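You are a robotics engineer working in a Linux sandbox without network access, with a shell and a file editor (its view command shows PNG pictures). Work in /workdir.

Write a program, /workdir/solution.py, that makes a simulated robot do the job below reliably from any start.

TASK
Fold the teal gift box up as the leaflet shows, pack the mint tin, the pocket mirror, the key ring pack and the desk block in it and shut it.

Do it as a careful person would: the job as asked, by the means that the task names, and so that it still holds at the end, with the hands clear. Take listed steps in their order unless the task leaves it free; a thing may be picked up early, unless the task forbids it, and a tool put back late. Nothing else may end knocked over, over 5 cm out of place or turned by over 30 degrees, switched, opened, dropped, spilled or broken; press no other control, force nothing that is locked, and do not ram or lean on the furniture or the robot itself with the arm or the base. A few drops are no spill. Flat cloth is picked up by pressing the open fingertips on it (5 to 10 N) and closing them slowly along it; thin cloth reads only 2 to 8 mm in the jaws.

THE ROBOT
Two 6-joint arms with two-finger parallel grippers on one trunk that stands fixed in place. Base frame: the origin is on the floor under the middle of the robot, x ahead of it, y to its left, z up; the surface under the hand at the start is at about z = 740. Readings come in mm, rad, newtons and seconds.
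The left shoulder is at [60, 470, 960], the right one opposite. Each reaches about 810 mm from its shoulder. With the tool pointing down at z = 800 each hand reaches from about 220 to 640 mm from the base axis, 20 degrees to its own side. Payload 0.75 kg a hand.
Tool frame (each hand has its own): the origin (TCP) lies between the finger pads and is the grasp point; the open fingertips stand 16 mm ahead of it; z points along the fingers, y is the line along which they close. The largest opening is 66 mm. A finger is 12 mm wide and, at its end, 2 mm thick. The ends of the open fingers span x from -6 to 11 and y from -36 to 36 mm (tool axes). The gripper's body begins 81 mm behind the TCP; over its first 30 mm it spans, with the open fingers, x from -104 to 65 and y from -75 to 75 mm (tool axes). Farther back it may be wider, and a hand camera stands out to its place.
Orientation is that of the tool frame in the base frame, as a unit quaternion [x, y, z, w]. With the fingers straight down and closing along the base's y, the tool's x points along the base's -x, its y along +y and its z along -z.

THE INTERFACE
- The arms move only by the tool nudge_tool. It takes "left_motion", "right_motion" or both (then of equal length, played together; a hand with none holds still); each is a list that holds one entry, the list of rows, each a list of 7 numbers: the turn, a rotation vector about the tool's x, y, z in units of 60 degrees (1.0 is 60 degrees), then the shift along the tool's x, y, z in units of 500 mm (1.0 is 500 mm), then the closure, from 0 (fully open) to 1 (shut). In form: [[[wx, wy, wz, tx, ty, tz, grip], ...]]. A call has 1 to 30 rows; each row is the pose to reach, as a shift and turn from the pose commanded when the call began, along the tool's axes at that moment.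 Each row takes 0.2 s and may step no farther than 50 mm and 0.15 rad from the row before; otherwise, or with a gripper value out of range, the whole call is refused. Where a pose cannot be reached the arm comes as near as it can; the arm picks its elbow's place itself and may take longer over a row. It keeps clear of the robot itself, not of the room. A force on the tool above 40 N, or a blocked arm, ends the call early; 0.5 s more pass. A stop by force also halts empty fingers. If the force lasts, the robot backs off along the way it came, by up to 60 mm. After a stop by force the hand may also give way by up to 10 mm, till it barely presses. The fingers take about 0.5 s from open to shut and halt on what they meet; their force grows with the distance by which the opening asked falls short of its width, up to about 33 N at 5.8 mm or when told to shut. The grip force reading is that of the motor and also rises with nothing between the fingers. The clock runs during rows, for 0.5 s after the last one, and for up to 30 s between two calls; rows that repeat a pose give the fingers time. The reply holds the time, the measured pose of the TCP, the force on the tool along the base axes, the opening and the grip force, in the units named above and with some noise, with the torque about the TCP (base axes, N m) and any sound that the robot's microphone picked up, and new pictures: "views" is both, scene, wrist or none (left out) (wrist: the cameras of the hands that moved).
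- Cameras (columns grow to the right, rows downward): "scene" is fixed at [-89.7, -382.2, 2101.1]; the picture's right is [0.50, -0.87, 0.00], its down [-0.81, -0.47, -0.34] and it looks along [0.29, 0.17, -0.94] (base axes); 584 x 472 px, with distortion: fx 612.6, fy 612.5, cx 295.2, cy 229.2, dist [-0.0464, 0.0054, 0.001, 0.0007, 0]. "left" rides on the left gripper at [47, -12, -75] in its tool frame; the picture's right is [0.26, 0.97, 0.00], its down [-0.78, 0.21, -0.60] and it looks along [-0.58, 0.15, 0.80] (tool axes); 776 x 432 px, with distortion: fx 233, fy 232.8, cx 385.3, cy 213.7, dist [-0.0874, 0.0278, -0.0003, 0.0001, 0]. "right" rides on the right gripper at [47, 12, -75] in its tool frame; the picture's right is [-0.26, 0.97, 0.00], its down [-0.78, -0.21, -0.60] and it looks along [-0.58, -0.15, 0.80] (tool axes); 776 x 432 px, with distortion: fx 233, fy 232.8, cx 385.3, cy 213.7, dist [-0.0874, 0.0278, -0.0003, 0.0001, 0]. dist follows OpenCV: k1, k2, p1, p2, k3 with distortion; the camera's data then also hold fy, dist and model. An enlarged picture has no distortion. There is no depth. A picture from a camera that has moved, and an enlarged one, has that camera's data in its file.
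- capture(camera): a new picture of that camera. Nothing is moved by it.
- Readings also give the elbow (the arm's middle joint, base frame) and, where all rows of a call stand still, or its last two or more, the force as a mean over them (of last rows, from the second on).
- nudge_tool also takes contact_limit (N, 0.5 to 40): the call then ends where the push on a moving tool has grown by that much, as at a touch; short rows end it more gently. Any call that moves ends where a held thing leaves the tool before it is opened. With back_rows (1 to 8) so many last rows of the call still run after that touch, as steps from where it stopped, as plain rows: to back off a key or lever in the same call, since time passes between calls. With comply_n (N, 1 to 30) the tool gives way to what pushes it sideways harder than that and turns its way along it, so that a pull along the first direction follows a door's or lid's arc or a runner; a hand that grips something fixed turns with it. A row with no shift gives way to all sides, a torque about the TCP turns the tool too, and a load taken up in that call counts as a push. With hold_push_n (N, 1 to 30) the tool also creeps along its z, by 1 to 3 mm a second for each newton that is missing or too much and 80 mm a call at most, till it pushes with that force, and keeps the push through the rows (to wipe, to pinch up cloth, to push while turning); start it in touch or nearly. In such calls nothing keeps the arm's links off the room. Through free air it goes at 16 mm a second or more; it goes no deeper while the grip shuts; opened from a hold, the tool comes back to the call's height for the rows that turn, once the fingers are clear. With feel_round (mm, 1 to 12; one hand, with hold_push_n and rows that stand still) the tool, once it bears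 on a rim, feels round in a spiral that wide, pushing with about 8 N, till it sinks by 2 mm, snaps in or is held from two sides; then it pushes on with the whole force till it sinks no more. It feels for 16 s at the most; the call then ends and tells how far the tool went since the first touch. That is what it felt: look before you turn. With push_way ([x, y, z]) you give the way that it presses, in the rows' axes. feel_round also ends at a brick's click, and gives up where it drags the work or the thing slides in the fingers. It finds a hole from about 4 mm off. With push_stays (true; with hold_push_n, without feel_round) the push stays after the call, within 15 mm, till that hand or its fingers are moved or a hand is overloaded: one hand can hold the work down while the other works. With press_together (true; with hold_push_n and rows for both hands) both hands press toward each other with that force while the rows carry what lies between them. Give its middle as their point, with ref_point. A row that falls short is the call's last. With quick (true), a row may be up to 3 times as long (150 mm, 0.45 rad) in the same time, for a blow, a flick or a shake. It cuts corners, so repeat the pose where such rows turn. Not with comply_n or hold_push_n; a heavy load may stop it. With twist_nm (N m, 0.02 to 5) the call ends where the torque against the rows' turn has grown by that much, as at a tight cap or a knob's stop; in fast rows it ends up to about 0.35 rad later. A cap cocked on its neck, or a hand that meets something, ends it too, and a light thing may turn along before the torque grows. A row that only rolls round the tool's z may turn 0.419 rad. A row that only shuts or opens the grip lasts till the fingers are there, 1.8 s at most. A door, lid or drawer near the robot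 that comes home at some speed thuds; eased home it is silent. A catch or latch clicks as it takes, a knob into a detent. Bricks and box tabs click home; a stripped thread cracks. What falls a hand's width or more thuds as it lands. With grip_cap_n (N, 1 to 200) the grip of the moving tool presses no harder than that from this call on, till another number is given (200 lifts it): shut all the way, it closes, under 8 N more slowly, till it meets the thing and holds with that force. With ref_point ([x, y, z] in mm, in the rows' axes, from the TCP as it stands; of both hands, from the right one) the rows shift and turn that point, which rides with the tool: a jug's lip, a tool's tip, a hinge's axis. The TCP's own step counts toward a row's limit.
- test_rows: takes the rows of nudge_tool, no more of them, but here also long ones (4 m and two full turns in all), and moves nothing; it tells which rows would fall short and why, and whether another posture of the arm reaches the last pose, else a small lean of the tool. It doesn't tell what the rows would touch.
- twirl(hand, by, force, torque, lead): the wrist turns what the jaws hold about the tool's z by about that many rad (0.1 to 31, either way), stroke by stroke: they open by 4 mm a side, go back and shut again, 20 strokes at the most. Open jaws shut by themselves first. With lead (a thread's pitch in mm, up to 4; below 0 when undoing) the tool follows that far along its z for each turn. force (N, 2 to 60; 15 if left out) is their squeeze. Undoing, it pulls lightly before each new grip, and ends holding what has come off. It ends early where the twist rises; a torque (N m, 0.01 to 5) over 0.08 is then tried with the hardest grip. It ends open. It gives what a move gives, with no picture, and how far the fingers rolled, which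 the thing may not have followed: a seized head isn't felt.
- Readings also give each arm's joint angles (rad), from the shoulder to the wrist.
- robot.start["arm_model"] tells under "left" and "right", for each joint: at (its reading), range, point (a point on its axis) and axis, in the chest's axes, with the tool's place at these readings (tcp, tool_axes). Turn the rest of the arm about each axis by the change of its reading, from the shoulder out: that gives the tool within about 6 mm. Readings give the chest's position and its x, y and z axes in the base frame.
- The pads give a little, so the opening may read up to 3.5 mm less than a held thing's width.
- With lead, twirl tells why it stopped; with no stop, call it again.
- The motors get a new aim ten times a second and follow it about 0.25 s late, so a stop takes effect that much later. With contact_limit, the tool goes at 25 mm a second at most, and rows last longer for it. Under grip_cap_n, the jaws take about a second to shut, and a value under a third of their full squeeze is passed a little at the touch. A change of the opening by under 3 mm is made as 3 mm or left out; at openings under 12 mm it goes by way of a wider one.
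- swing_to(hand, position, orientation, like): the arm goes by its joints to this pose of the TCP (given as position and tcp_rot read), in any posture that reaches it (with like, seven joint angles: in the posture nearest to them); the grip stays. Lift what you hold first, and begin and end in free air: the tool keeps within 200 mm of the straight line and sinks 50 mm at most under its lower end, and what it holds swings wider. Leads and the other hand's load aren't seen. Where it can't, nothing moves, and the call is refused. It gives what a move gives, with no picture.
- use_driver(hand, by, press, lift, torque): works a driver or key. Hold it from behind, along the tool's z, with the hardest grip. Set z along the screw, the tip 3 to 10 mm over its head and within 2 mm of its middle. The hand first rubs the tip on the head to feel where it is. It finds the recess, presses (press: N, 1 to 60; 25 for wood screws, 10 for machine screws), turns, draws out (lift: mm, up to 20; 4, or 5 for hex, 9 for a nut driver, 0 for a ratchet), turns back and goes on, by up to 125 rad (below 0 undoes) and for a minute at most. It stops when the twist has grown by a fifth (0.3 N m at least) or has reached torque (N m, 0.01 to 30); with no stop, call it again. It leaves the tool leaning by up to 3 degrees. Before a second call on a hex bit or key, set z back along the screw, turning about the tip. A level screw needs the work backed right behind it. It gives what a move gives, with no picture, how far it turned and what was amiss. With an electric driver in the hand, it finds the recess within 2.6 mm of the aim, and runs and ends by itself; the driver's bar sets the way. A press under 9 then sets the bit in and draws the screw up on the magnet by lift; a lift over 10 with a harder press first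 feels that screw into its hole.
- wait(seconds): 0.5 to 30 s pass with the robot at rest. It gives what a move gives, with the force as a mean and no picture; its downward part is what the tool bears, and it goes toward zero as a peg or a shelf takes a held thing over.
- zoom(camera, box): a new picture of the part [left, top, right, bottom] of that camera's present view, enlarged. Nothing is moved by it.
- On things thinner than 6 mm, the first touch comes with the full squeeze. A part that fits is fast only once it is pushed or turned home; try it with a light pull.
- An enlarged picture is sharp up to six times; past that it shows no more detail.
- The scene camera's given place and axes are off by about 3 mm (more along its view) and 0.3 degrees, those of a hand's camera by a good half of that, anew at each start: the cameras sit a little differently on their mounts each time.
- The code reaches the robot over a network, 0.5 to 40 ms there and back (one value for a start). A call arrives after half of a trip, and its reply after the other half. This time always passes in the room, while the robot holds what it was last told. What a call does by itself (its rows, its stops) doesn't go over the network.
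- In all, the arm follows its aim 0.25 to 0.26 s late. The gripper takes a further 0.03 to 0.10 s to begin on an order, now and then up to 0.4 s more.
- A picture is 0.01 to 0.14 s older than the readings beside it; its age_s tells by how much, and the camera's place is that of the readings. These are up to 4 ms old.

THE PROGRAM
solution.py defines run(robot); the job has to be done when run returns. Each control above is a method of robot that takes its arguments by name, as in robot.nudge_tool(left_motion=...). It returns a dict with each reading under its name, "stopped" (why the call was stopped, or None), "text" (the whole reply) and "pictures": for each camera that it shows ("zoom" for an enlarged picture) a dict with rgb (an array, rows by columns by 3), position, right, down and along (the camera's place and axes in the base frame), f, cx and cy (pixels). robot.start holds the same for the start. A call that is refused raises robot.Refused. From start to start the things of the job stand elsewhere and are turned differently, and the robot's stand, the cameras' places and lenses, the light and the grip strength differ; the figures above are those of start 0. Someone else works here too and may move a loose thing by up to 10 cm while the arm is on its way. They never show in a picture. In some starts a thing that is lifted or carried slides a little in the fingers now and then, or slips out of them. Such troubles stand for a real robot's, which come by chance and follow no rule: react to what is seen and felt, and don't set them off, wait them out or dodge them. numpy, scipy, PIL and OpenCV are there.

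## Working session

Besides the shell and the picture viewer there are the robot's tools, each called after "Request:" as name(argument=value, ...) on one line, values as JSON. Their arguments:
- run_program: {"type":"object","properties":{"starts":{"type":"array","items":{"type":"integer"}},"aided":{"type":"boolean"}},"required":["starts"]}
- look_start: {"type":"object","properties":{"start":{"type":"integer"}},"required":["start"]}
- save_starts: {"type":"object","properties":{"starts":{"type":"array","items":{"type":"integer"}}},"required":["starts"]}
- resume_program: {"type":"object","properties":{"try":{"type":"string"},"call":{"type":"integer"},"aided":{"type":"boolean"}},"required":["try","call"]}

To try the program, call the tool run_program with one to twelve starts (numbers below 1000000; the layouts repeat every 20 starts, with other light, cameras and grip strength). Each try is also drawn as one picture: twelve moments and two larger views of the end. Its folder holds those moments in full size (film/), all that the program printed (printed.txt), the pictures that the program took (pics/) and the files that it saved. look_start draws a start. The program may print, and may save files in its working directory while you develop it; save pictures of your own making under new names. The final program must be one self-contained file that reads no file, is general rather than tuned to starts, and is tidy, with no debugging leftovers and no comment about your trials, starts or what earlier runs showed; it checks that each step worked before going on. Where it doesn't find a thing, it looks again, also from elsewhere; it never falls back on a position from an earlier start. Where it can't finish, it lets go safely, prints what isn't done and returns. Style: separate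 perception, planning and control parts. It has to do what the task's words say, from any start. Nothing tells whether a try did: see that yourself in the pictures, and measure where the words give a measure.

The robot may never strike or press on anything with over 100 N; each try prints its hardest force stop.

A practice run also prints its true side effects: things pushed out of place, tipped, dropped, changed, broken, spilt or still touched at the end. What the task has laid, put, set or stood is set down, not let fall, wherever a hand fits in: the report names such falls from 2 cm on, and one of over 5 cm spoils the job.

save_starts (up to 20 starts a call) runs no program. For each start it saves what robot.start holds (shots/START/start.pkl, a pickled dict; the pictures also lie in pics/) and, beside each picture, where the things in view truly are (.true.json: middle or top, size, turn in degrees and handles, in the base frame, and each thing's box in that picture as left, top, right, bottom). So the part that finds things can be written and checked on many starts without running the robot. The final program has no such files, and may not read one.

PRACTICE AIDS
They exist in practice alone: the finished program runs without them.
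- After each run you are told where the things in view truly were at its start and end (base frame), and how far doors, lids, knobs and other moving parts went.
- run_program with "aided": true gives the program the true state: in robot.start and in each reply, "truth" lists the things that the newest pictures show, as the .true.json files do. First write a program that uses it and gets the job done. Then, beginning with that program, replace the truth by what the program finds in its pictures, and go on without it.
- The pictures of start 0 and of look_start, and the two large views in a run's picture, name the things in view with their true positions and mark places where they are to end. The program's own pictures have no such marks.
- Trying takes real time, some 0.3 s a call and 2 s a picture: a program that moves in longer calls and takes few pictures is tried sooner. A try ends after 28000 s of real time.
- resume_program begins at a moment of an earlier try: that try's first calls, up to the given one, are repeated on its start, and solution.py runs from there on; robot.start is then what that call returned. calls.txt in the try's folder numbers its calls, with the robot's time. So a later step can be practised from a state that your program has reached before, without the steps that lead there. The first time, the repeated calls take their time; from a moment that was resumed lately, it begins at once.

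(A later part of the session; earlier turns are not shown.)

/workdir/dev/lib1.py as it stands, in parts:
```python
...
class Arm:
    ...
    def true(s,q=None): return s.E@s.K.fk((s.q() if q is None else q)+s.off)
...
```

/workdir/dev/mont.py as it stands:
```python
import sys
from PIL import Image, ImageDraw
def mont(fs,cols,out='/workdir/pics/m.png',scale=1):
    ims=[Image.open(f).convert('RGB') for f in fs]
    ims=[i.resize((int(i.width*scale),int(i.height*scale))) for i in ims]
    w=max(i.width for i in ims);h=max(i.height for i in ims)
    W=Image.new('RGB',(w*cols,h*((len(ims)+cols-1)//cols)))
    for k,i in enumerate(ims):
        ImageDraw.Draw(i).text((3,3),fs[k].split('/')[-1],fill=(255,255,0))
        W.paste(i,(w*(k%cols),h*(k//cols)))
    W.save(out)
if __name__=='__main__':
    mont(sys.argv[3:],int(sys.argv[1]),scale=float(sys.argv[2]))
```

```bash
cd /workdir; ls dev runs pics | head -100
```

```text
dev:
e1.py
e2.py
e3.py
e4.py
e5.py
e6.py
e7.py
e8.py
lib0.py
lib1.py
mk.sh
mont.py
t1.py
t2.py
t3.py
vis0.py

pics:
m.png
m0.png
m1.png

runs:
002_start1
003_start0
004_start10
005_start14
006_start14
007_start0
007_start10
007_start14
008_start10
009_start0
009_start10
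010_start10
011_start10
012_start10
013_start10
014_start10
```

```bash
cd /workdir; cat dev/lib0.py; cat dev/vis0.py
```

```text
import math, pickle, time
import numpy as np, cv2
from scipy.spatial.transform import Rotation as Rot, Slerp
np.set_printoptions(precision=2, suppress=True, linewidth=160)
def pose(p, R):
    T=np.eye(4); T[:3,:3]=R; T[:3,3]=p; return T
def rv(v): return Rot.from_rotvec(v).as_matrix()
def Rz(d): return rv([0,0,math.radians(d)])
def Ry(d): return rv([0,math.radians(d),0])
def Rx(d): return rv([math.radians(d),0,0])
DOWN=np.diag([-1.,1,-1])
inv=np.linalg.inv
class Bot:
    def __init__(s, robot, cmd=None):
        s.r=robot; s.last=robot.start; s.log=[]
        s.cmd={h:s.meas(h) for h in ('left','right')}
        s.grip={h:1-s.last[h+'_grip_width']/66 for h in ('left','right')}
        s.grip={h:(0 if g<0.02 else 1 if g>0.95 else g) for h,g in s.grip.items()}
    def meas(s,h): return pose(s.last[h+'_position'],Rot.from_quat(s.last[h+'_tcp_rot']).as_matrix())
    def note(s,r):
        s.last={**s.last,**r}
        s.log.append({**{k:v for k,v in r.items() if k not in('text',)},'cmd':{h:T.copy() for h,T in s.cmd.items()}})
        return r
    def dense(s,h,way,step,turn):
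        out=[];A=s.cmd[h];g=s.grip[h]
        for w in way:
            B,g2=w if isinstance(w,tuple) else (w,g)
            d=Rot.from_matrix(A[:3,:3].T@B[:3,:3]).as_rotvec()
            n=max(1,math.ceil(np.linalg.norm(B[:3,3]-A[:3,3])/step-1e-6),math.ceil(np.linalg.norm(d)/turn-1e-6))
            for i in range(1,n+1):
                out.append((pose(A[:3,3]+(B[:3,3]-A[:3,3])*i/n,A[:3,:3]@rv(d*i/n)),g+(g2-g)*i/n))
            A,g=B,g2
        return out
    def go(s,left=None,right=None,step=40,turn=0.14,**kw):
        P={h:s.dense(h,w if isinstance(w,list) else [w],step,turn) for h,w in (('left',left),('right',right)) if w is not None}
        n=max(len(p) for p in P.values())
        for p in P.values(): p+= [p[-1]]*(n-len(p))
        views=kw.pop('views',None)
        for i in range(0,n,30):
            a={}
            for h,p in P.items():
                rows=[]
                for T,g in p[i:i+30]:
                    D=inv(s.cmd[h])@T
                    rows.append([*map(float,Rot.from_matrix(D[:3,:3]).as_rotvec()/(math.pi/3)),*map(float,D[:3,3]/500),float(min(1,max(0,g)))])
                a[h+'_motion']=[rows]
            if views and i+30>=n: a['views']=views
            r=s.r.nudge_tool(**a,**kw)
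            for h,p in P.items(): s.cmd[h],s.grip[h]=p[i:i+30][-1]
            s.note(r)
            if r['stopped']:
                print('STOP',r['stopped'])
                break
        return r
    def swing(s,h,T,**kw):
        r=s.r.swing_to(hand=h,position=list(map(float,T[:3,3])),orientation=list(map(float,Rot.from_matrix(T[:3,:3]).as_quat())),**kw)
        s.cmd[h]=T.copy(); return s.note(r)
    def show(s,h,tag=''):
        M=s.meas(h);C=s.cmd[h]
        print(tag,h,'t',s.last['time_s'],'pos',M[:3,3],'err',M[:3,3]-C[:3,3],'rot',np.degrees(Rot.from_matrix(M[:3,:3]@C[:3,:3].T).as_rotvec()),'F',s.last[h+'_force'],'w',s.last[h+'_grip_width'],s.last[h+'_gripper_force'])
    def cap(s,c): return s.note(s.r.capture(camera=c))['pictures'][c]
    def zoom(s,c,box): return s.note(s.r.zoom(camera=c,box=[int(round(v)) for v in box]))['pictures']['zoom']
    def save(s): pickle.dump(s.log,open('log.pkl','wb'))
def project(pic,P):
    P=np.atleast_2d(P)-pic['position']
    z=P@pic['along'];x=P@pic['right']/z;y=P@pic['down']/z
    if 'dist' in pic:
        k1,k2,p1,p2,k3=pic['dist'];r2=x*x+y*y;k=1+k1*r2+k2*r2*r2+k3*r2**3
        x,y=x*k+2*p1*x*y+p2*(r2+2*x*x),y*k+p1*(r2+2*y*y)+2*p2*x*y
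    return np.stack([pic['cx']+pic['f']*x,pic['cy']+pic.get('fy',pic['f'])*y],-1)
def zoom_at(b,P,half,cam='scene'):
    pic=b.r.start['pictures'][cam] if cam=='scene' and 'scene' in b.r.start.get('pictures',{}) else b.cap(cam)
    u=project(pic,P)[0];h,w=pic['rgb'].shape[:2]
    hw=half*pic['f']/np.linalg.norm(np.array(P)-pic['position']);hh=hw*h/w
    x=min(max(u[0],hw),w-hw);y=min(max(u[1],hh),h-hh)
    return b.zoom(cam,[x-hw,y-hh,x+hw,y+hh])
class Kin:
    J=[0,1,3,4,5,6]
    def __init__(s,m,chest=(0,0,960)):
        s.at=np.array(m['at'])[s.J];s.rng=np.array(m['range'])[s.J]
        s.p=np.array(m['point'])[s.J]+chest;s.a=np.array(m['axis'])[s.J];s.a/=np.linalg.norm(s.a,axis=1)[:,None]
        s.T0=pose(np.array(m['tcp'])+chest,Rot.from_matrix(np.array(m['tool_axes']).T).as_matrix())
    def fk(s,q,full=False):
        T=np.eye(4);P=[];A=[]
        for p,a,d in zip(s.p,s.a,q-s.at):
            P.append(T[:3,:3]@p+T[:3,3]);A.append(T[:3,:3]@a)
            R=cv2.Rodrigues(a*d)[0];T=T@pose(p-R@p,R)
        T=T@s.T0
        return (T,np.array(P),np.array(A)) if full else T
    def jac(s,q):
        T,P,A=s.fk(q,True)
        return T,np.vstack([np.cross(A,T[:3,3]-P).T,A.T])
    def ik(s,G,q=None,n=60):
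        q=s.at.copy() if q is None else q.copy()
        W=np.array([1,1,1,200,200,200.])
        for _ in range(n):
            T,J=s.jac(q)
            e=np.r_[G[:3,3]-T[:3,3],cv2.Rodrigues(G[:3,:3]@T[:3,:3].T)[0].ravel()]*W
            if np.linalg.norm(e)<0.05: break
            J=J*W[:,None];d=np.linalg.solve(J.T@J+100*np.eye(6),J.T@e)
            q=np.clip(q+d*min(1,0.4/np.abs(d).max()),*s.rng.T)
        return q,np.linalg.norm(e)
def frame(z,x=None,y=None):
    z=np.array(z,float);z/=np.linalg.norm(z)
    if x is None: x=np.cross(y,z)
    x=np.array(x,float);x-=z*(x@z);x/=np.linalg.norm(x)
    return np.stack([x,np.cross(z,x),z],1)
def tip(p,R,off=(2.5,0,16)): return pose(np.array(p,float)-R@off,R)
def angles(b):
    return {t['name'].replace('teal gift box ',''):t['now'] for t in b.last.get('truth',[]) if 'now' in t}
def boxtruth(b):
    return [(t['centre'],t['yaw'],t['tilt']) for t in b.last.get('truth',[]) if t['name']=='teal gift box']
def settle(b,h,G,n=2,**kw):
    b.go(**{h:G},**kw)
    for _ in range(n):
        M=b.meas(h);C=b.cmd[h]
        b.go(**{h:pose(C[:3,3]+G[:3,3]-M[:3,3],G[:3,:3]@M[:3,:3].T@C[:3,:3])})
def shift(T,d): 
    T=T.copy();T[:3,3]+=d;return T
TH=2.6
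HALF=[(0,-205.6),(36,-205.6),(37.5,-208.5),(69,-208.5),(70.4,-205.6),(90.7,-205.6),(93.8,-158),(93.8,-151.6),(97.8,-151.6),(97.8,-101),None,(99.2,-157.2),(134,-157.2),(144,-136.8),(144,-98),(146.2,-98),(146.2,99.6),(144,99.6),(144,136.8),(134,156.4),(99.2,156.4),None,(92.6,159.2),(105,165),(118,178),(134,204.8),(134,322.8),(93,338.4),(92.6,346),(87,346),(75.6,388),(0,388)]
SLOT=[(34.8,-96.8),(34.8,-92),(71.6,-92),(71.6,-96.8),(34.8,-96.8)]
def outline(step=5):
    P=[];N=[];I=[]
    k=0
    for line in (HALF,SLOT):
        for a,b in zip(line,line[1:]):
            k+=1
            if a is None or b is None: continue
            a,b=np.array(a,float),np.array(b,float);L=np.linalg.norm(b-a)
            if L<8: continue
            n=max(1,int(L/step));d=(b-a)/L
            for t in (np.arange(n)+.5)/n:
                for s in (1,-1):
                    p=a+(b-a)*t;P.append([p[0]*s,p[1],0]);N.append([d[1]*s,-d[0],0]);I.append(k*s)
    return np.array(P),np.array(N),np.array(I)
def campose(pic): return pose(pic['position'],Rot.from_matrix(np.stack([pic['right'],pic['down'],pic['along']],1)).as_matrix())
def lens(pic,Q):
    z=np.maximum(Q[:,2],1e-3);x=Q[:,0]/z;y=Q[:,1]/z
    if 'dist' in pic:
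        k1,k2,p1,p2,k3=pic['dist'];r2=np.minimum(x*x+y*y,6);k=1+k1*r2+k2*r2*r2+k3*r2**3
        x,y=x*k+2*p1*x*y+p2*(r2+2*x*x),y*k+p1*(r2+2*y*y)+2*p2*x*y
    return np.stack([pic['cx']+pic['f']*x,pic['cy']+pic.get('fy',pic['f'])*y],-1)
def tf(T,P): return P@T[:3,:3].T+T[:3,3]
def twist(v,c=np.zeros(3)):
    R=rv(v[3:]);return pose(v[:3]+c-R@c,R)
def fit_flat(pic,X,radii=(40,30,20,12,8,5,4,3,3),draw=None):
    # X: box -> camera
    rgb=cv2.GaussianBlur(pic['rgb'].astype(np.float32),(0,0),0.7)
    r,g,bl=rgb[...,0],rgb[...,1],rgb[...,2]
    teal=(g-r)/(g+r+20)
    img=np.dstack([teal,r,g-r])
    P0,N,I=outline();h,w=r.shape
    for rad in radii:
        eye=inv(X)[:3,3]
        P=P0.copy();P[:,2]=np.where(((eye-P0)*N).sum(1)>0,0,TH)
        Q=tf(X,P);u=lens(pic,Q);D=np.cross([0,0,1],N)
        t=lens(pic,tf(X,P+D*.5))-u;n=np.stack([t[:,1],-t[:,0]],1);n/=np.linalg.norm(n,axis=1)[:,None]+1e-9
        n*=np.sign(((lens(pic,tf(X,P+N*.5))-u)*n).sum(1))[:,None]
        s=np.arange(-rad-3,rad+3.01,.5)
        S=(u[:,None]+n[:,None]*s[None,:,None]).astype(np.float32)
        V=cv2.remap(img,S,None,cv2.INTER_LINEAR,borderValue=(0,0,0))
        tin=V[:,:-12,0];tout=V[:,12:,0];rout=V[:,12:,1]
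        G=(V[:,7:-5,1]-V[:,5:-7,1])
        ok=(tin>.13)&(tout<.03)&(rout>60)
        sc=np.where(ok,G,0);k=np.clip(sc.argmax(1),1,sc.shape[1]-2);a=np.arange(len(k))
        g0,g1,g2=G[a,k-1],G[a,k],G[a,k+1]
        d=s[6:-6][k]+.5*np.clip((g0-g2)/(2*(g0-2*g1+g2)-1e-6),-1,1)
        good=(sc[a,k]>6)&(Q[:,2]>20)&(u[:,0]>2)&(u[:,0]<w-3)&(u[:,1]>2)&(u[:,1]<h-3)
        if good.sum()<12: return X,0,9
        c=np.array([0,0,100.])
        J=np.stack([((lens(pic,tf(twist(np.eye(6)[j]*e,c),Q))-u)*n).sum(1)/e for j,e in enumerate([.1]*3+[1e-3]*3)],1)[good];d=d[good]
        x=np.zeros(6);L=np.diag([1/10**2]*3+[1/.1**2]*3)*rad
        for _ in range(6):
            wt=1/(1+((d-J@x)/(rad*.2))**2)**2
            x=np.linalg.solve(J.T@(J*wt[:,None])+L,J.T@(wt*d))
        X=twist(x,c)@X
    res=d-J@x
    if draw is not None:
        im=pic['rgb'].copy()
        for p in lens(pic,tf(X,P))[Q[:,2]>20]: cv2.circle(im,tuple(map(int,np.clip(p,-1e4,1e4))),1,(255,0,0),-1)
        for p in u[good]: cv2.circle(im,tuple(map(int,p)),1,(255,255,0),-1)
        draw.append(im)
    fit_flat.info=(I[good],res,Q[good,2]/pic['f'],np.linalg.inv(J.T@(J*wt[:,None])/.4**2+L))
    return X,good.sum(),np.median(np.abs(res))
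```

```bash
cd /workdir; cat dev/lib1.py; cat dev/e8.py; cat dev/mk.sh; cat dev/t2.py
```

```text
LOG=open('out.txt','w')
def log(*a): print(*a,file=LOG,flush=True)
def rotv(R): return cv2.Rodrigues(np.ascontiguousarray(R))[0].ravel()
def grav(K,q):
    T,P,A=K.fk(q,True)
    ms=[(0.8,(P[1]+P[2])/2,2),(0.7,(P[2]+P[4])/2,3),(0.9,P[4]*.55+T[:3,3]*.45-T[:3,0]*8,6)]
    return np.array([sum(A[j]@np.cross(c-P[j],[0,0,-9.81e-3*m]) for m,c,n in ms if j<n) for j in range(6)])
class Arm:
    def __init__(s,b,h):
        s.b=b;s.h=h;s.K=Kin(b.r.start['arm_model'][h],b.r.start['chest position']) if 'arm_model' in b.r.start else Kin(ARM_MODEL[h])
        s.off=np.zeros(6);s.d=np.radians([.28,.75,.45,.22,.22,.4]);s.c=np.radians([0,.19,.11,0,0,0])
        s.s=np.zeros(6);s.qd=s.q();s.E=np.eye(4);s.bias=np.zeros(6);s.g=b.grip[h]
    def q(s):
        q=np.array(s.b.last[s.h+'_joint angles'])[Kin.J]
        return s.K.ik(s.b.meas(s.h),q)[0]
    def true(s,q=None): return s.E@s.K.fk((s.q() if q is None else q)+s.off)
    def solve(s,T,q):
        q,e=s.K.ik(inv(s.E)@T,q+s.off)
        if e>1: raise RuntimeError(f'unreachable {s.h} {T[:3,3]} {e} {q}')
        return q-s.off
    def plan(s,way,step,turn):
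        A=s.true(s.qd);g=s.g;out=[]
        for w in way:
            B,g2=w if isinstance(w,tuple) else (w,g)
            d=rotv(A[:3,:3].T@B[:3,:3])
            n=max(1,math.ceil(np.linalg.norm(B[:3,3]-A[:3,3])/step-1e-6),math.ceil(np.linalg.norm(d)/turn-1e-6))
            for i in range(1,n+1):
                q=s.solve(pose(A[:3,3]+(B[:3,3]-A[:3,3])*i/n,A[:3,:3]@rv(d*i/n)),s.qd)
                s.s=np.clip(s.s+(q-s.qd)/np.radians(.15),-1,1);s.qd=q
                out.append((s.K.fk(q+s.s*s.d-s.c*grav(s.K,q)+s.bias),g+(g2-g)*i/n))
            A,g=B,g2
        s.g=g
        return out
    def trim(s):
        e=s.qd-s.q();big=np.abs(e)>np.radians([.1,.1,.12,.25,.25,.4])
        same=big&(np.sign(e)==np.sign(s.s))&(np.abs(s.s)>.99)
        s.bias+=np.where(same,e*.8,0)
        flip=big&~same
        s.bias+=np.where(flip&(np.abs(s.s)>.99),e*.5,0)
        s.s=np.where(flip,np.sign(e),s.s)
        return [(s.K.fk(s.qd+s.s*s.d-s.c*grav(s.K,s.qd)+s.bias),s.g)]
class Bot2(Bot):
    def __init__(s,robot):
        super().__init__(robot);s.A={h:Arm(s,h) for h in ('left','right')}
    def jump(s,h,T):
        a=s.A[h];q=a.solve(T,a.qd);a.s=np.sign(q-a.qd);a.qd=q;a.bias[:]=0
        s.swing(h,a.K.fk(q+a.s*a.d-a.c*grav(a.K,q)),like=list(map(float,np.insert(q,2,0))))
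    def move(s,left=None,right=None,step=30,turn=0.12,trim=0,**kw):
        P={h:s.A[h].plan(w if isinstance(w,list) else [w],step,turn) for h,w in (('left',left),('right',right)) if w is not None}
        r=s.go(**P,step=49,turn=.149,**kw)
        for _ in range(trim): r=s.go(**{h:s.A[h].trim() for h in P})
        return r
    def rep(s,h,tag=''):
        a=s.A[h];M=a.true();D=a.true(a.qd)
        log(tag,h[0],'t%.0f'%s.last['time_s'],'p',M[:3,3].round(1),'e',(M[:3,3]-D[:3,3]).round(1),'r',np.degrees(rotv(M[:3,:3]@D[:3,:3].T)).round(1),'F',s.last[h+'_force'],'w',s.last[h+'_grip_width'],s.last[h+'_gripper_force'])
    def local(s,h,B):
        pic=s.cap(h);a=s.A[h];Mt=inv(s.meas(h))@campose(pic)
        X,n,e=fit_flat(pic,inv(a.true()@Mt)@B)
        a.E=B@inv(X)@inv(Mt)@inv(a.K.fk(a.q()+a.off))
        log('local',n,round(e,2))
    def tr(s,tag=''): log('   ',tag,{k:v for k,v in angles(s).items() if abs(v)>.5},boxtruth(s))
def clos(w): return 1-w/66
def run(robot):
    b=Bot2(robot)
    B=pose([406,-191,740],Rz(162));RB=B[:3,:3]
    W=lambda x,y,z:(B@[x,y,z,1])[:3]
    R0=RB@Rz(180)@DOWN   # tool y = box -y ; inner finger at tool -y
    b.jump('right',tip(W(60,-100,120),R0))
    b.local('right',B)
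    def P(y,z,roll,w,g=None):
        R=RB@Rx(-roll)@RB.T@R0
        return (tip(W(117,y,z),R,(2.5,-w/2,16)),clos(w) if g is None else g)
    r0=-2.8;Z=-12
    b.move(right=[P(-94,40,r0,66)]*2,trim=1)
    b.local('right',B)
    b.move(right=P(-94,7,r0,66),trim=2);b.rep('right')
    b.move(right=P(-94,Z,r0,66),step=8);b.rep('right')
    w=62;g=clos(54)
    b.move(right=[P(-96,Z,r0,w,g)]*4,grip_cap_n=7,views='wrist');b.rep('right','w')
    for roll in (3,10,20,30,40,50):
        b.move(right=[P(-96,Z,roll,w,g)],turn=.08,views='wrist');b.rep('right',roll);b.tr()
        if b.last['right_gripper_force']<2: break
    b.move(right=[P(-96,2,roll,w,g),P(-96,2,roll,w,0),P(-96,30,roll,w,0)],views='wrist');b.tr()
    robot.wait(seconds=10);b.cap('scene');b.tr()
    b.save()
#!/bin/bash
cd /workdir; cat "$@" > solution.py
exec(open('/workdir/dev/lib0.py').read());exec(open('/workdir/dev/vis0.py').read())
from scipy.optimize import least_squares
def grav(K,q):
    T,P,A=K.fk(q,True)
    ms=[(0.8,(P[1]+P[2])/2,2),(0.7,(P[2]+P[4])/2,3),(0.9,P[4]*.55+T[:3,3]*.45-T[:3,0]*8,6)]
    return np.array([sum(A[j]@np.cross(c-P[j],[0,0,-9.81e-3*m]) for m,c,n in ms if j<n) for j in range(6)])
for s,c,yaw in ((14,(384,-36),-177.4),(10,(406,-191),162),(0,(296,-215),-175)):
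    B=pose([*c,740],Rz(yaw));st=pickle.load(open(f'/workdir/shots/{s}/start.pkl','rb'))
    K=Kin(st['arm_model']['right'],st['chest position']);O=[]
    for l in pickle.load(open(f'/workdir/runs/007_start{s}/log.pkl','rb')):
        if 'right' not in l.get('pictures',{}): continue
        pic=l['pictures']['right'];C=campose(pic);M=pose(l['right_position'],Rot.from_quat(l['right_tcp_rot']).as_matrix())
        X,n,e=fit_flat(pic,inv(C)@B)
        q=np.array(l['right_joint angles'])[Kin.J]
        q2,_=K.ik(M,q)
        O.append((q2,inv(M)@C,X,np.linalg.cholesky(np.linalg.inv(fit_flat.info[3]+np.diag([.1**2]*3+[.0005**2]*3))).T,grav(K,q),K.fk(q)[:3,3]-M[:3,3]))
    print('fk err',np.abs([o[5] for o in O]).max(0))
    for useg in (0,1):
        def res(x,raw=False):
            Bx=B@twist(np.r_[x[12:14],0,0,0,x[14]]);R=[]
            for q,Mt,X,Wt,g,_ in O:
                Cm=K.fk(q+x[:6]+useg*x[15:21]*g)@Mt@twist(x[6:12])
                E=inv(Cm)@Bx@inv(X);c=np.array([0,0,100.])
                e=np.r_[tf(E,c[None])[0]-c,Rot.from_matrix(E[:3,:3]).as_rotvec()]
                R.append(e if raw else Wt@e)
            if raw: return np.array(R)
            return np.r_[np.ravel(R),x[:6]/.05,x[6:9]/1.5,x[9:12]/.004,x[12:14]/1,x[14]/.01,x[15:21]/.02]
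        x=least_squares(res,np.zeros(21),x_scale=np.r_[[.01]*6,1,1,1,[.01]*3,1,1,.01,[.01]*6]).x
        R=res(x,True)
        print(s,useg,'off',np.degrees(x[:6]),'mount',x[6:9],np.degrees(x[9:12]),'box',x[12:14],np.degrees(x[14]).round(2),'k',np.degrees(x[15:]),'rms',R[:,:3].std(0),np.degrees(R[:,3:].std(0)))
```

View /workdir/start0/pics/000_scene.png

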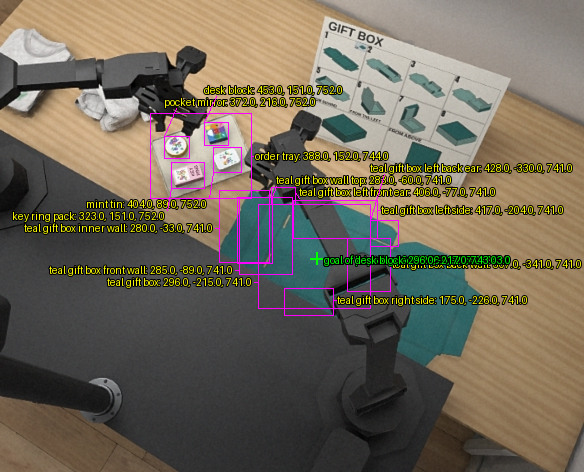

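```bash
cd /workdir; ls runs/014_start10 runs/014_start10/*; cat runs/014_start10/out.txt | cut -c1-220; python3 -c "
import json
for t in json.load(open('shots/10/pics/000_scene.true.json')) if True else []:
    print(t)
" 2>&1 | cut -c1-400 | head -50; ls shots/10 shots/10/pics
```

```text
runs/014_start10/calls.txt
runs/014_start10/film.png
runs/014_start10/log.pkl
runs/014_start10/out.txt
runs/014_start10/printed.txt
runs/014_start10/solution.py

runs/014_start10:
calls.txt
film
film.png
log.pkl
out.txt
pics
printed.txt
solution.py

runs/014_start10/film:
00_0s.png
01_5s.png
02_5s.png
03_13s.png
04_13s.png
05_19s.png
06_19s.png
07_32s.png
08_32s.png
09_32s.png
10_32s.png
11_32s.png

runs/014_start10/pics:
000_left.json
000_left.png
000_right.json
000_right.png
000_scene.json
000_scene.png
002_right.json
002_right.png
005_right.json
005_right.png
011_right.json
011_right.png
013_right.json
013_right.png
014_right.json
014_right.png
015_right.json
015_right.png
016_right.json
016_right.png
017_right.json
017_right.png
019_right.json
019_right.png
020_right.json
020_right.png
023_scene.json
023_scene.png
local 209 0.12
local 193 0.13
 r t6 p [337.6 -34.2 761.2] e [ 1.  -0.1 -0.1] r [ 0.1 -0.1 -0.5] F [-3.1, -4.1, 1.4] w 66.0 0.0
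 r t7 p [337.9 -32.8 758.8] e [ 1.4  1.4 16.5] r [ 0.1  0.  -0.6] F [-12.0, -17.3, 24.2] w 63.3 0.1
w r t13 p [339.3 -29.9 759. ] e [ 2.7  4.2 16.5] r [ 0.9 -0.2 -0.7] F [-4.9, -8.5, 22.3] w 60.6 8.3
3 r t14 p [338.5 -31.2 762. ] e [ 2.4  4.4 16.4] r [ 1.  -0.2 -0.3] F [-2.0, 0.0, 12.2] w 60.3 8.4
     {'right front ear': 6.6} [([408.0, -187.0, 742.0], 162.0, 0)]
10 r t15 p [338.2 -32.9 765.9] e [ 2.8  5.1 16.8] r [ 1.4 -0.4 -0.2] F [-2.6, -2.8, 10.7] w 57.0 8.6
     {'right front ear': 13.6} [([408.0, -187.0, 742.0], 162.0, 0)]
20 r t17 p [337.3 -36.2 770. ] e [ 3.2  5.6 16.4] r [ 1.2 -0.6 -0.1] F [-2.5, -0.3, 12.5] w 57.0 8.7
     {'right front ear': 23.5} [([409.0, -186.0, 742.0], 162.0, 0)]
30 r t18 p [336.3 -39.  773.6] e [ 3.7  7.4 16.2] r [ 1.3 -1.   0.3] F [-0.6, 0.6, 9.3] w 57.0 9.3
     {'right front ear': 33.5} [([411.0, -184.0, 742.0], 163.0, 0)]
40 r t19 p [334.8 -42.9 776.8] e [ 3.9  8.6 16.6] r [ 1.7 -1.5  1.2] F [1.6, 3.4, 5.5] w 56.1 5.6
     {'right front ear': 43.9} [([414.0, -180.0, 742.0], 164.0, 0)]
50 r t20 p [333.5 -48.5 778.3] e [ 4.4  8.5 16.3] r [ 2.2 -1.3  0.2] F [-3.4, -5.5, 17.7] w 55.8 4.8
     {'right front ear': 54.2} [([413.0, -181.0, 742.0], 163.0, 0)]
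     {'right front ear': 23.0} [([412.0, -183.0, 742.0], 163.0, 0)]
     {'right front ear': 23.0} [([412.0, -183.0, 742.0], 163.0, 0)]
time_s
things
shots/10:
pics
start.pkl

shots/10/pics:
000_left.json
000_left.png
000_left.true.json
000_right.json
000_right.png
000_right.true.json
000_scene.json
000_scene.png
000_scene.true.json
```

```bash
cd /workdir; python3 -c "
import json
for t in json.load(open('shots/10/pics/000_scene.true.json'))['things']:
    print({k:v for k,v in t.items() if k!='box'})
" 2>&1 | cut -c1-420 | head -50; ls runs/002_start1/pics runs/003_start0/pics runs/004_start10/pics
```

```text
{'name': 'teal gift box', 'centre': [406.0, -191.0, 741.0], 'size': [193.0, 203.0, 3.0], 'yaw': 162.0, 'tilt': 0, 'foot_top_z': [740.0, 743.0]}
{'name': 'mint tin', 'centre': [429.0, 176.0, 752.0], 'size': [44.0, 59.0, 17.0], 'yaw': -10.0, 'tilt': 0, 'foot_top_z': [744.0, 761.0]}
{'name': 'teal gift box inside', 'top': [405.0, -192.0, 743.0], 'size': [166.0, 166.0], 'yaw': 162.0}
{'name': 'pocket mirror', 'centre': [531.0, 258.0, 752.0], 'size': [56.0, 56.0, 16.0], 'yaw': 7.0, 'tilt': 0, 'foot_top_z': [744.0, 760.0]}
{'name': 'key ring pack', 'centre': [451.0, 276.0, 752.0], 'size': [42.0, 70.0, 17.0], 'yaw': -16.0, 'tilt': 0, 'foot_top_z': [744.0, 761.0]}
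{'name': 'desk block', 'centre': [507.0, 157.0, 752.0], 'size': [46.0, 46.0, 17.0], 'yaw': -17.0, 'tilt': 0, 'foot_top_z': [744.0, 761.0]}
{'name': 'teal gift box right side', 'centre': [290.0, -153.0, 741.0], 'moves': 'turns', 'axis': [0.31, 0.95, 0.0], 'pivot': [314.0, -161.0, 741.0], 'now': 0.0, 'shut_open': [90.0, 0.0]}
{'name': 'teal gift box right front ear', 'centre': [329.0, -32.0, 741.0], 'handles': [[341.0, -12.0, 741.0]], 'moves': 'turns', 'axis': [0.95, -0.31, 0.0], 'pivot': [320.0, -60.0, 741.0], 'now': -0.0, 'shut_open': [90.0, 0.0]}
{'name': 'teal gift box front wall', 'centre': [445.0, -70.0, 741.0], 'moves': 'turns', 'axis': [0.95, -0.31, 0.0], 'pivot': [437.0, -94.0, 741.0], 'now': -0.0, 'shut_open': [90.0, 0.0]}
{'name': 'teal gift box wall top', 'centre': [454.0, -43.0, 741.0], 'moves': 'turns', 'axis': [0.95, -0.31, 0.0], 'pivot': [453.0, -47.0, 741.0], 'now': -0.0, 'shut_open': [90.0, 0.0]}
{'name': 'order tray', 'centre': [480.0, 217.0, 744.0], 'size': [170.0, 220.0, 8.0], 'yaw': -13.0, 'tilt': 0, 'foot_top_z': [740.0, 748.0]}
{'name': 'teal gift box inner wall', 'centre': [462.0, -17.0, 741.0], 'handles': [[467.0, -1.0, 741.0]], 'moves': 'turns', 'axis': [0.95, -0.31, 0.0], 'pivot': [455.0, -40.0, 741.0], 'now': 0.0, 'shut_open': [90.0, 0.0]}
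{'name': 'teal gift box right back ear', 'centre': [251.0, -273.0, 741.0], 'handles': [[249.0, -295.0, 741.0]], 'moves': 'turns', 'axis': [-0.95, 0.31, 0.0], 'pivot': [259.0, -246.0, 741.0], 'now': 0.0, 'shut_open': [90.0, 0.0]}
{'name': 'teal gift box back wall', 'centre': [366.0, -311.0, 741.0], 'moves': 'turns', 'axis': [-0.95, 0.31, 0.0], 'pivot': [374.0, -287.0, 741.0], 'now': -0.0, 'shut_open': [90.0, 0.0]}
{'name': 'white printed t-shirt', 'centre': [536.0, 465.0, 764.0], 'corners': [[445.0, 556.0, 752.0], [515.0, 361.0, 751.0], [631.0, 397.0, 742.0], [543.0, 587.0, 767.0]], 'top_z': 808.0, 'own_corners': [[529.0, 495.0, 741.0], [517.0, 473.0, 741.0], [560.0, 416.0, 741.0], [456.0, 481.0, 747.0]], 'lies_open': 0.23, 'neck': [597.0, 466.0, 750.0]}
{'name': 'teal gift box left side', 'centre': [521.0, -228.0, 741.0], 'moves': 'turns', 'axis': [-0.31, -0.95, 0.0], 'pivot': [497.0, -221.0, 741.0], 'now': 0.0, 'shut_open': [90.0, 0.0]}
runs/002_start1/pics:
000_left.json
000_left.png
000_right.json
000_right.png
000_scene.json
000_scene.png

runs/003_start0/pics:
000_left.json
000_left.png
000_right.json
000_right.png
000_scene.json
000_scene.png
001_zoom.json
001_zoom.png
002_zoom.json
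002_zoom.png
003_zoom.json
003_zoom.png
004_zoom.json
004_zoom.png
005_zoom.json
005_zoom.png
006_zoom.json
006_zoom.png

runs/004_start10/pics:
000_left.json
000_left.png
000_right.json
000_right.png
000_scene.json
000_scene.png
003_scene.json
003_scene.png
004_zoom.json
004_zoom.png
005_zoom.json
005_zoom.png
006_zoom.json
006_zoom.png
007_zoom.json
007_zoom.png
008_zoom.json
008_zoom.png
009_zoom.json
009_zoom.png
010_zoom.json
010_zoom.png
011_zoom.json
011_zoom.png
```

View /workdir/runs/014_start10/film.png

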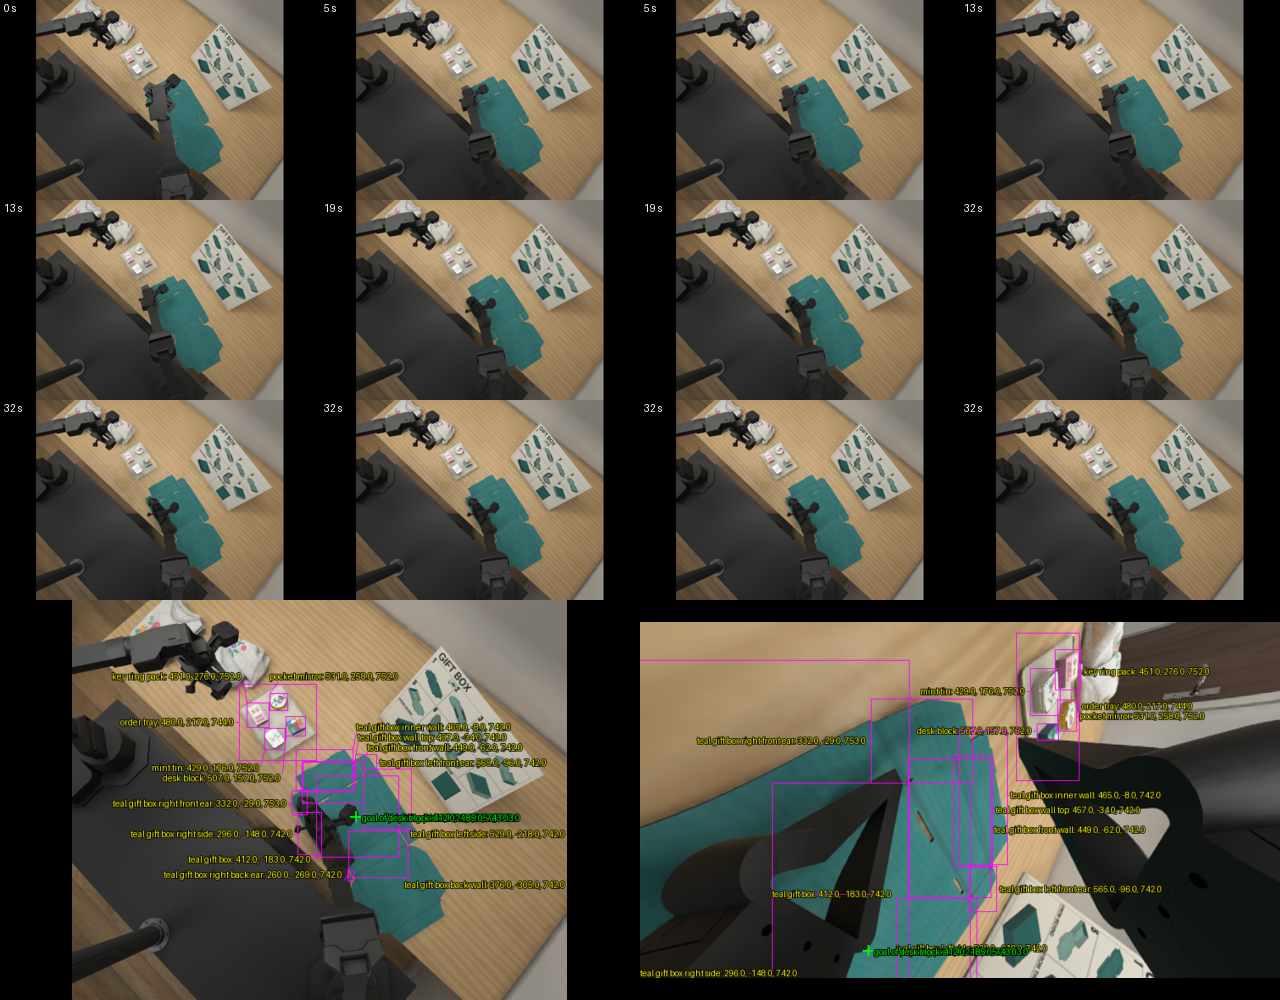

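```bash
cd /workdir; python3 dev/mont.py 3 1 runs/003_start0/pics/00[1-6]_zoom.png
```

```text
(no output)
```

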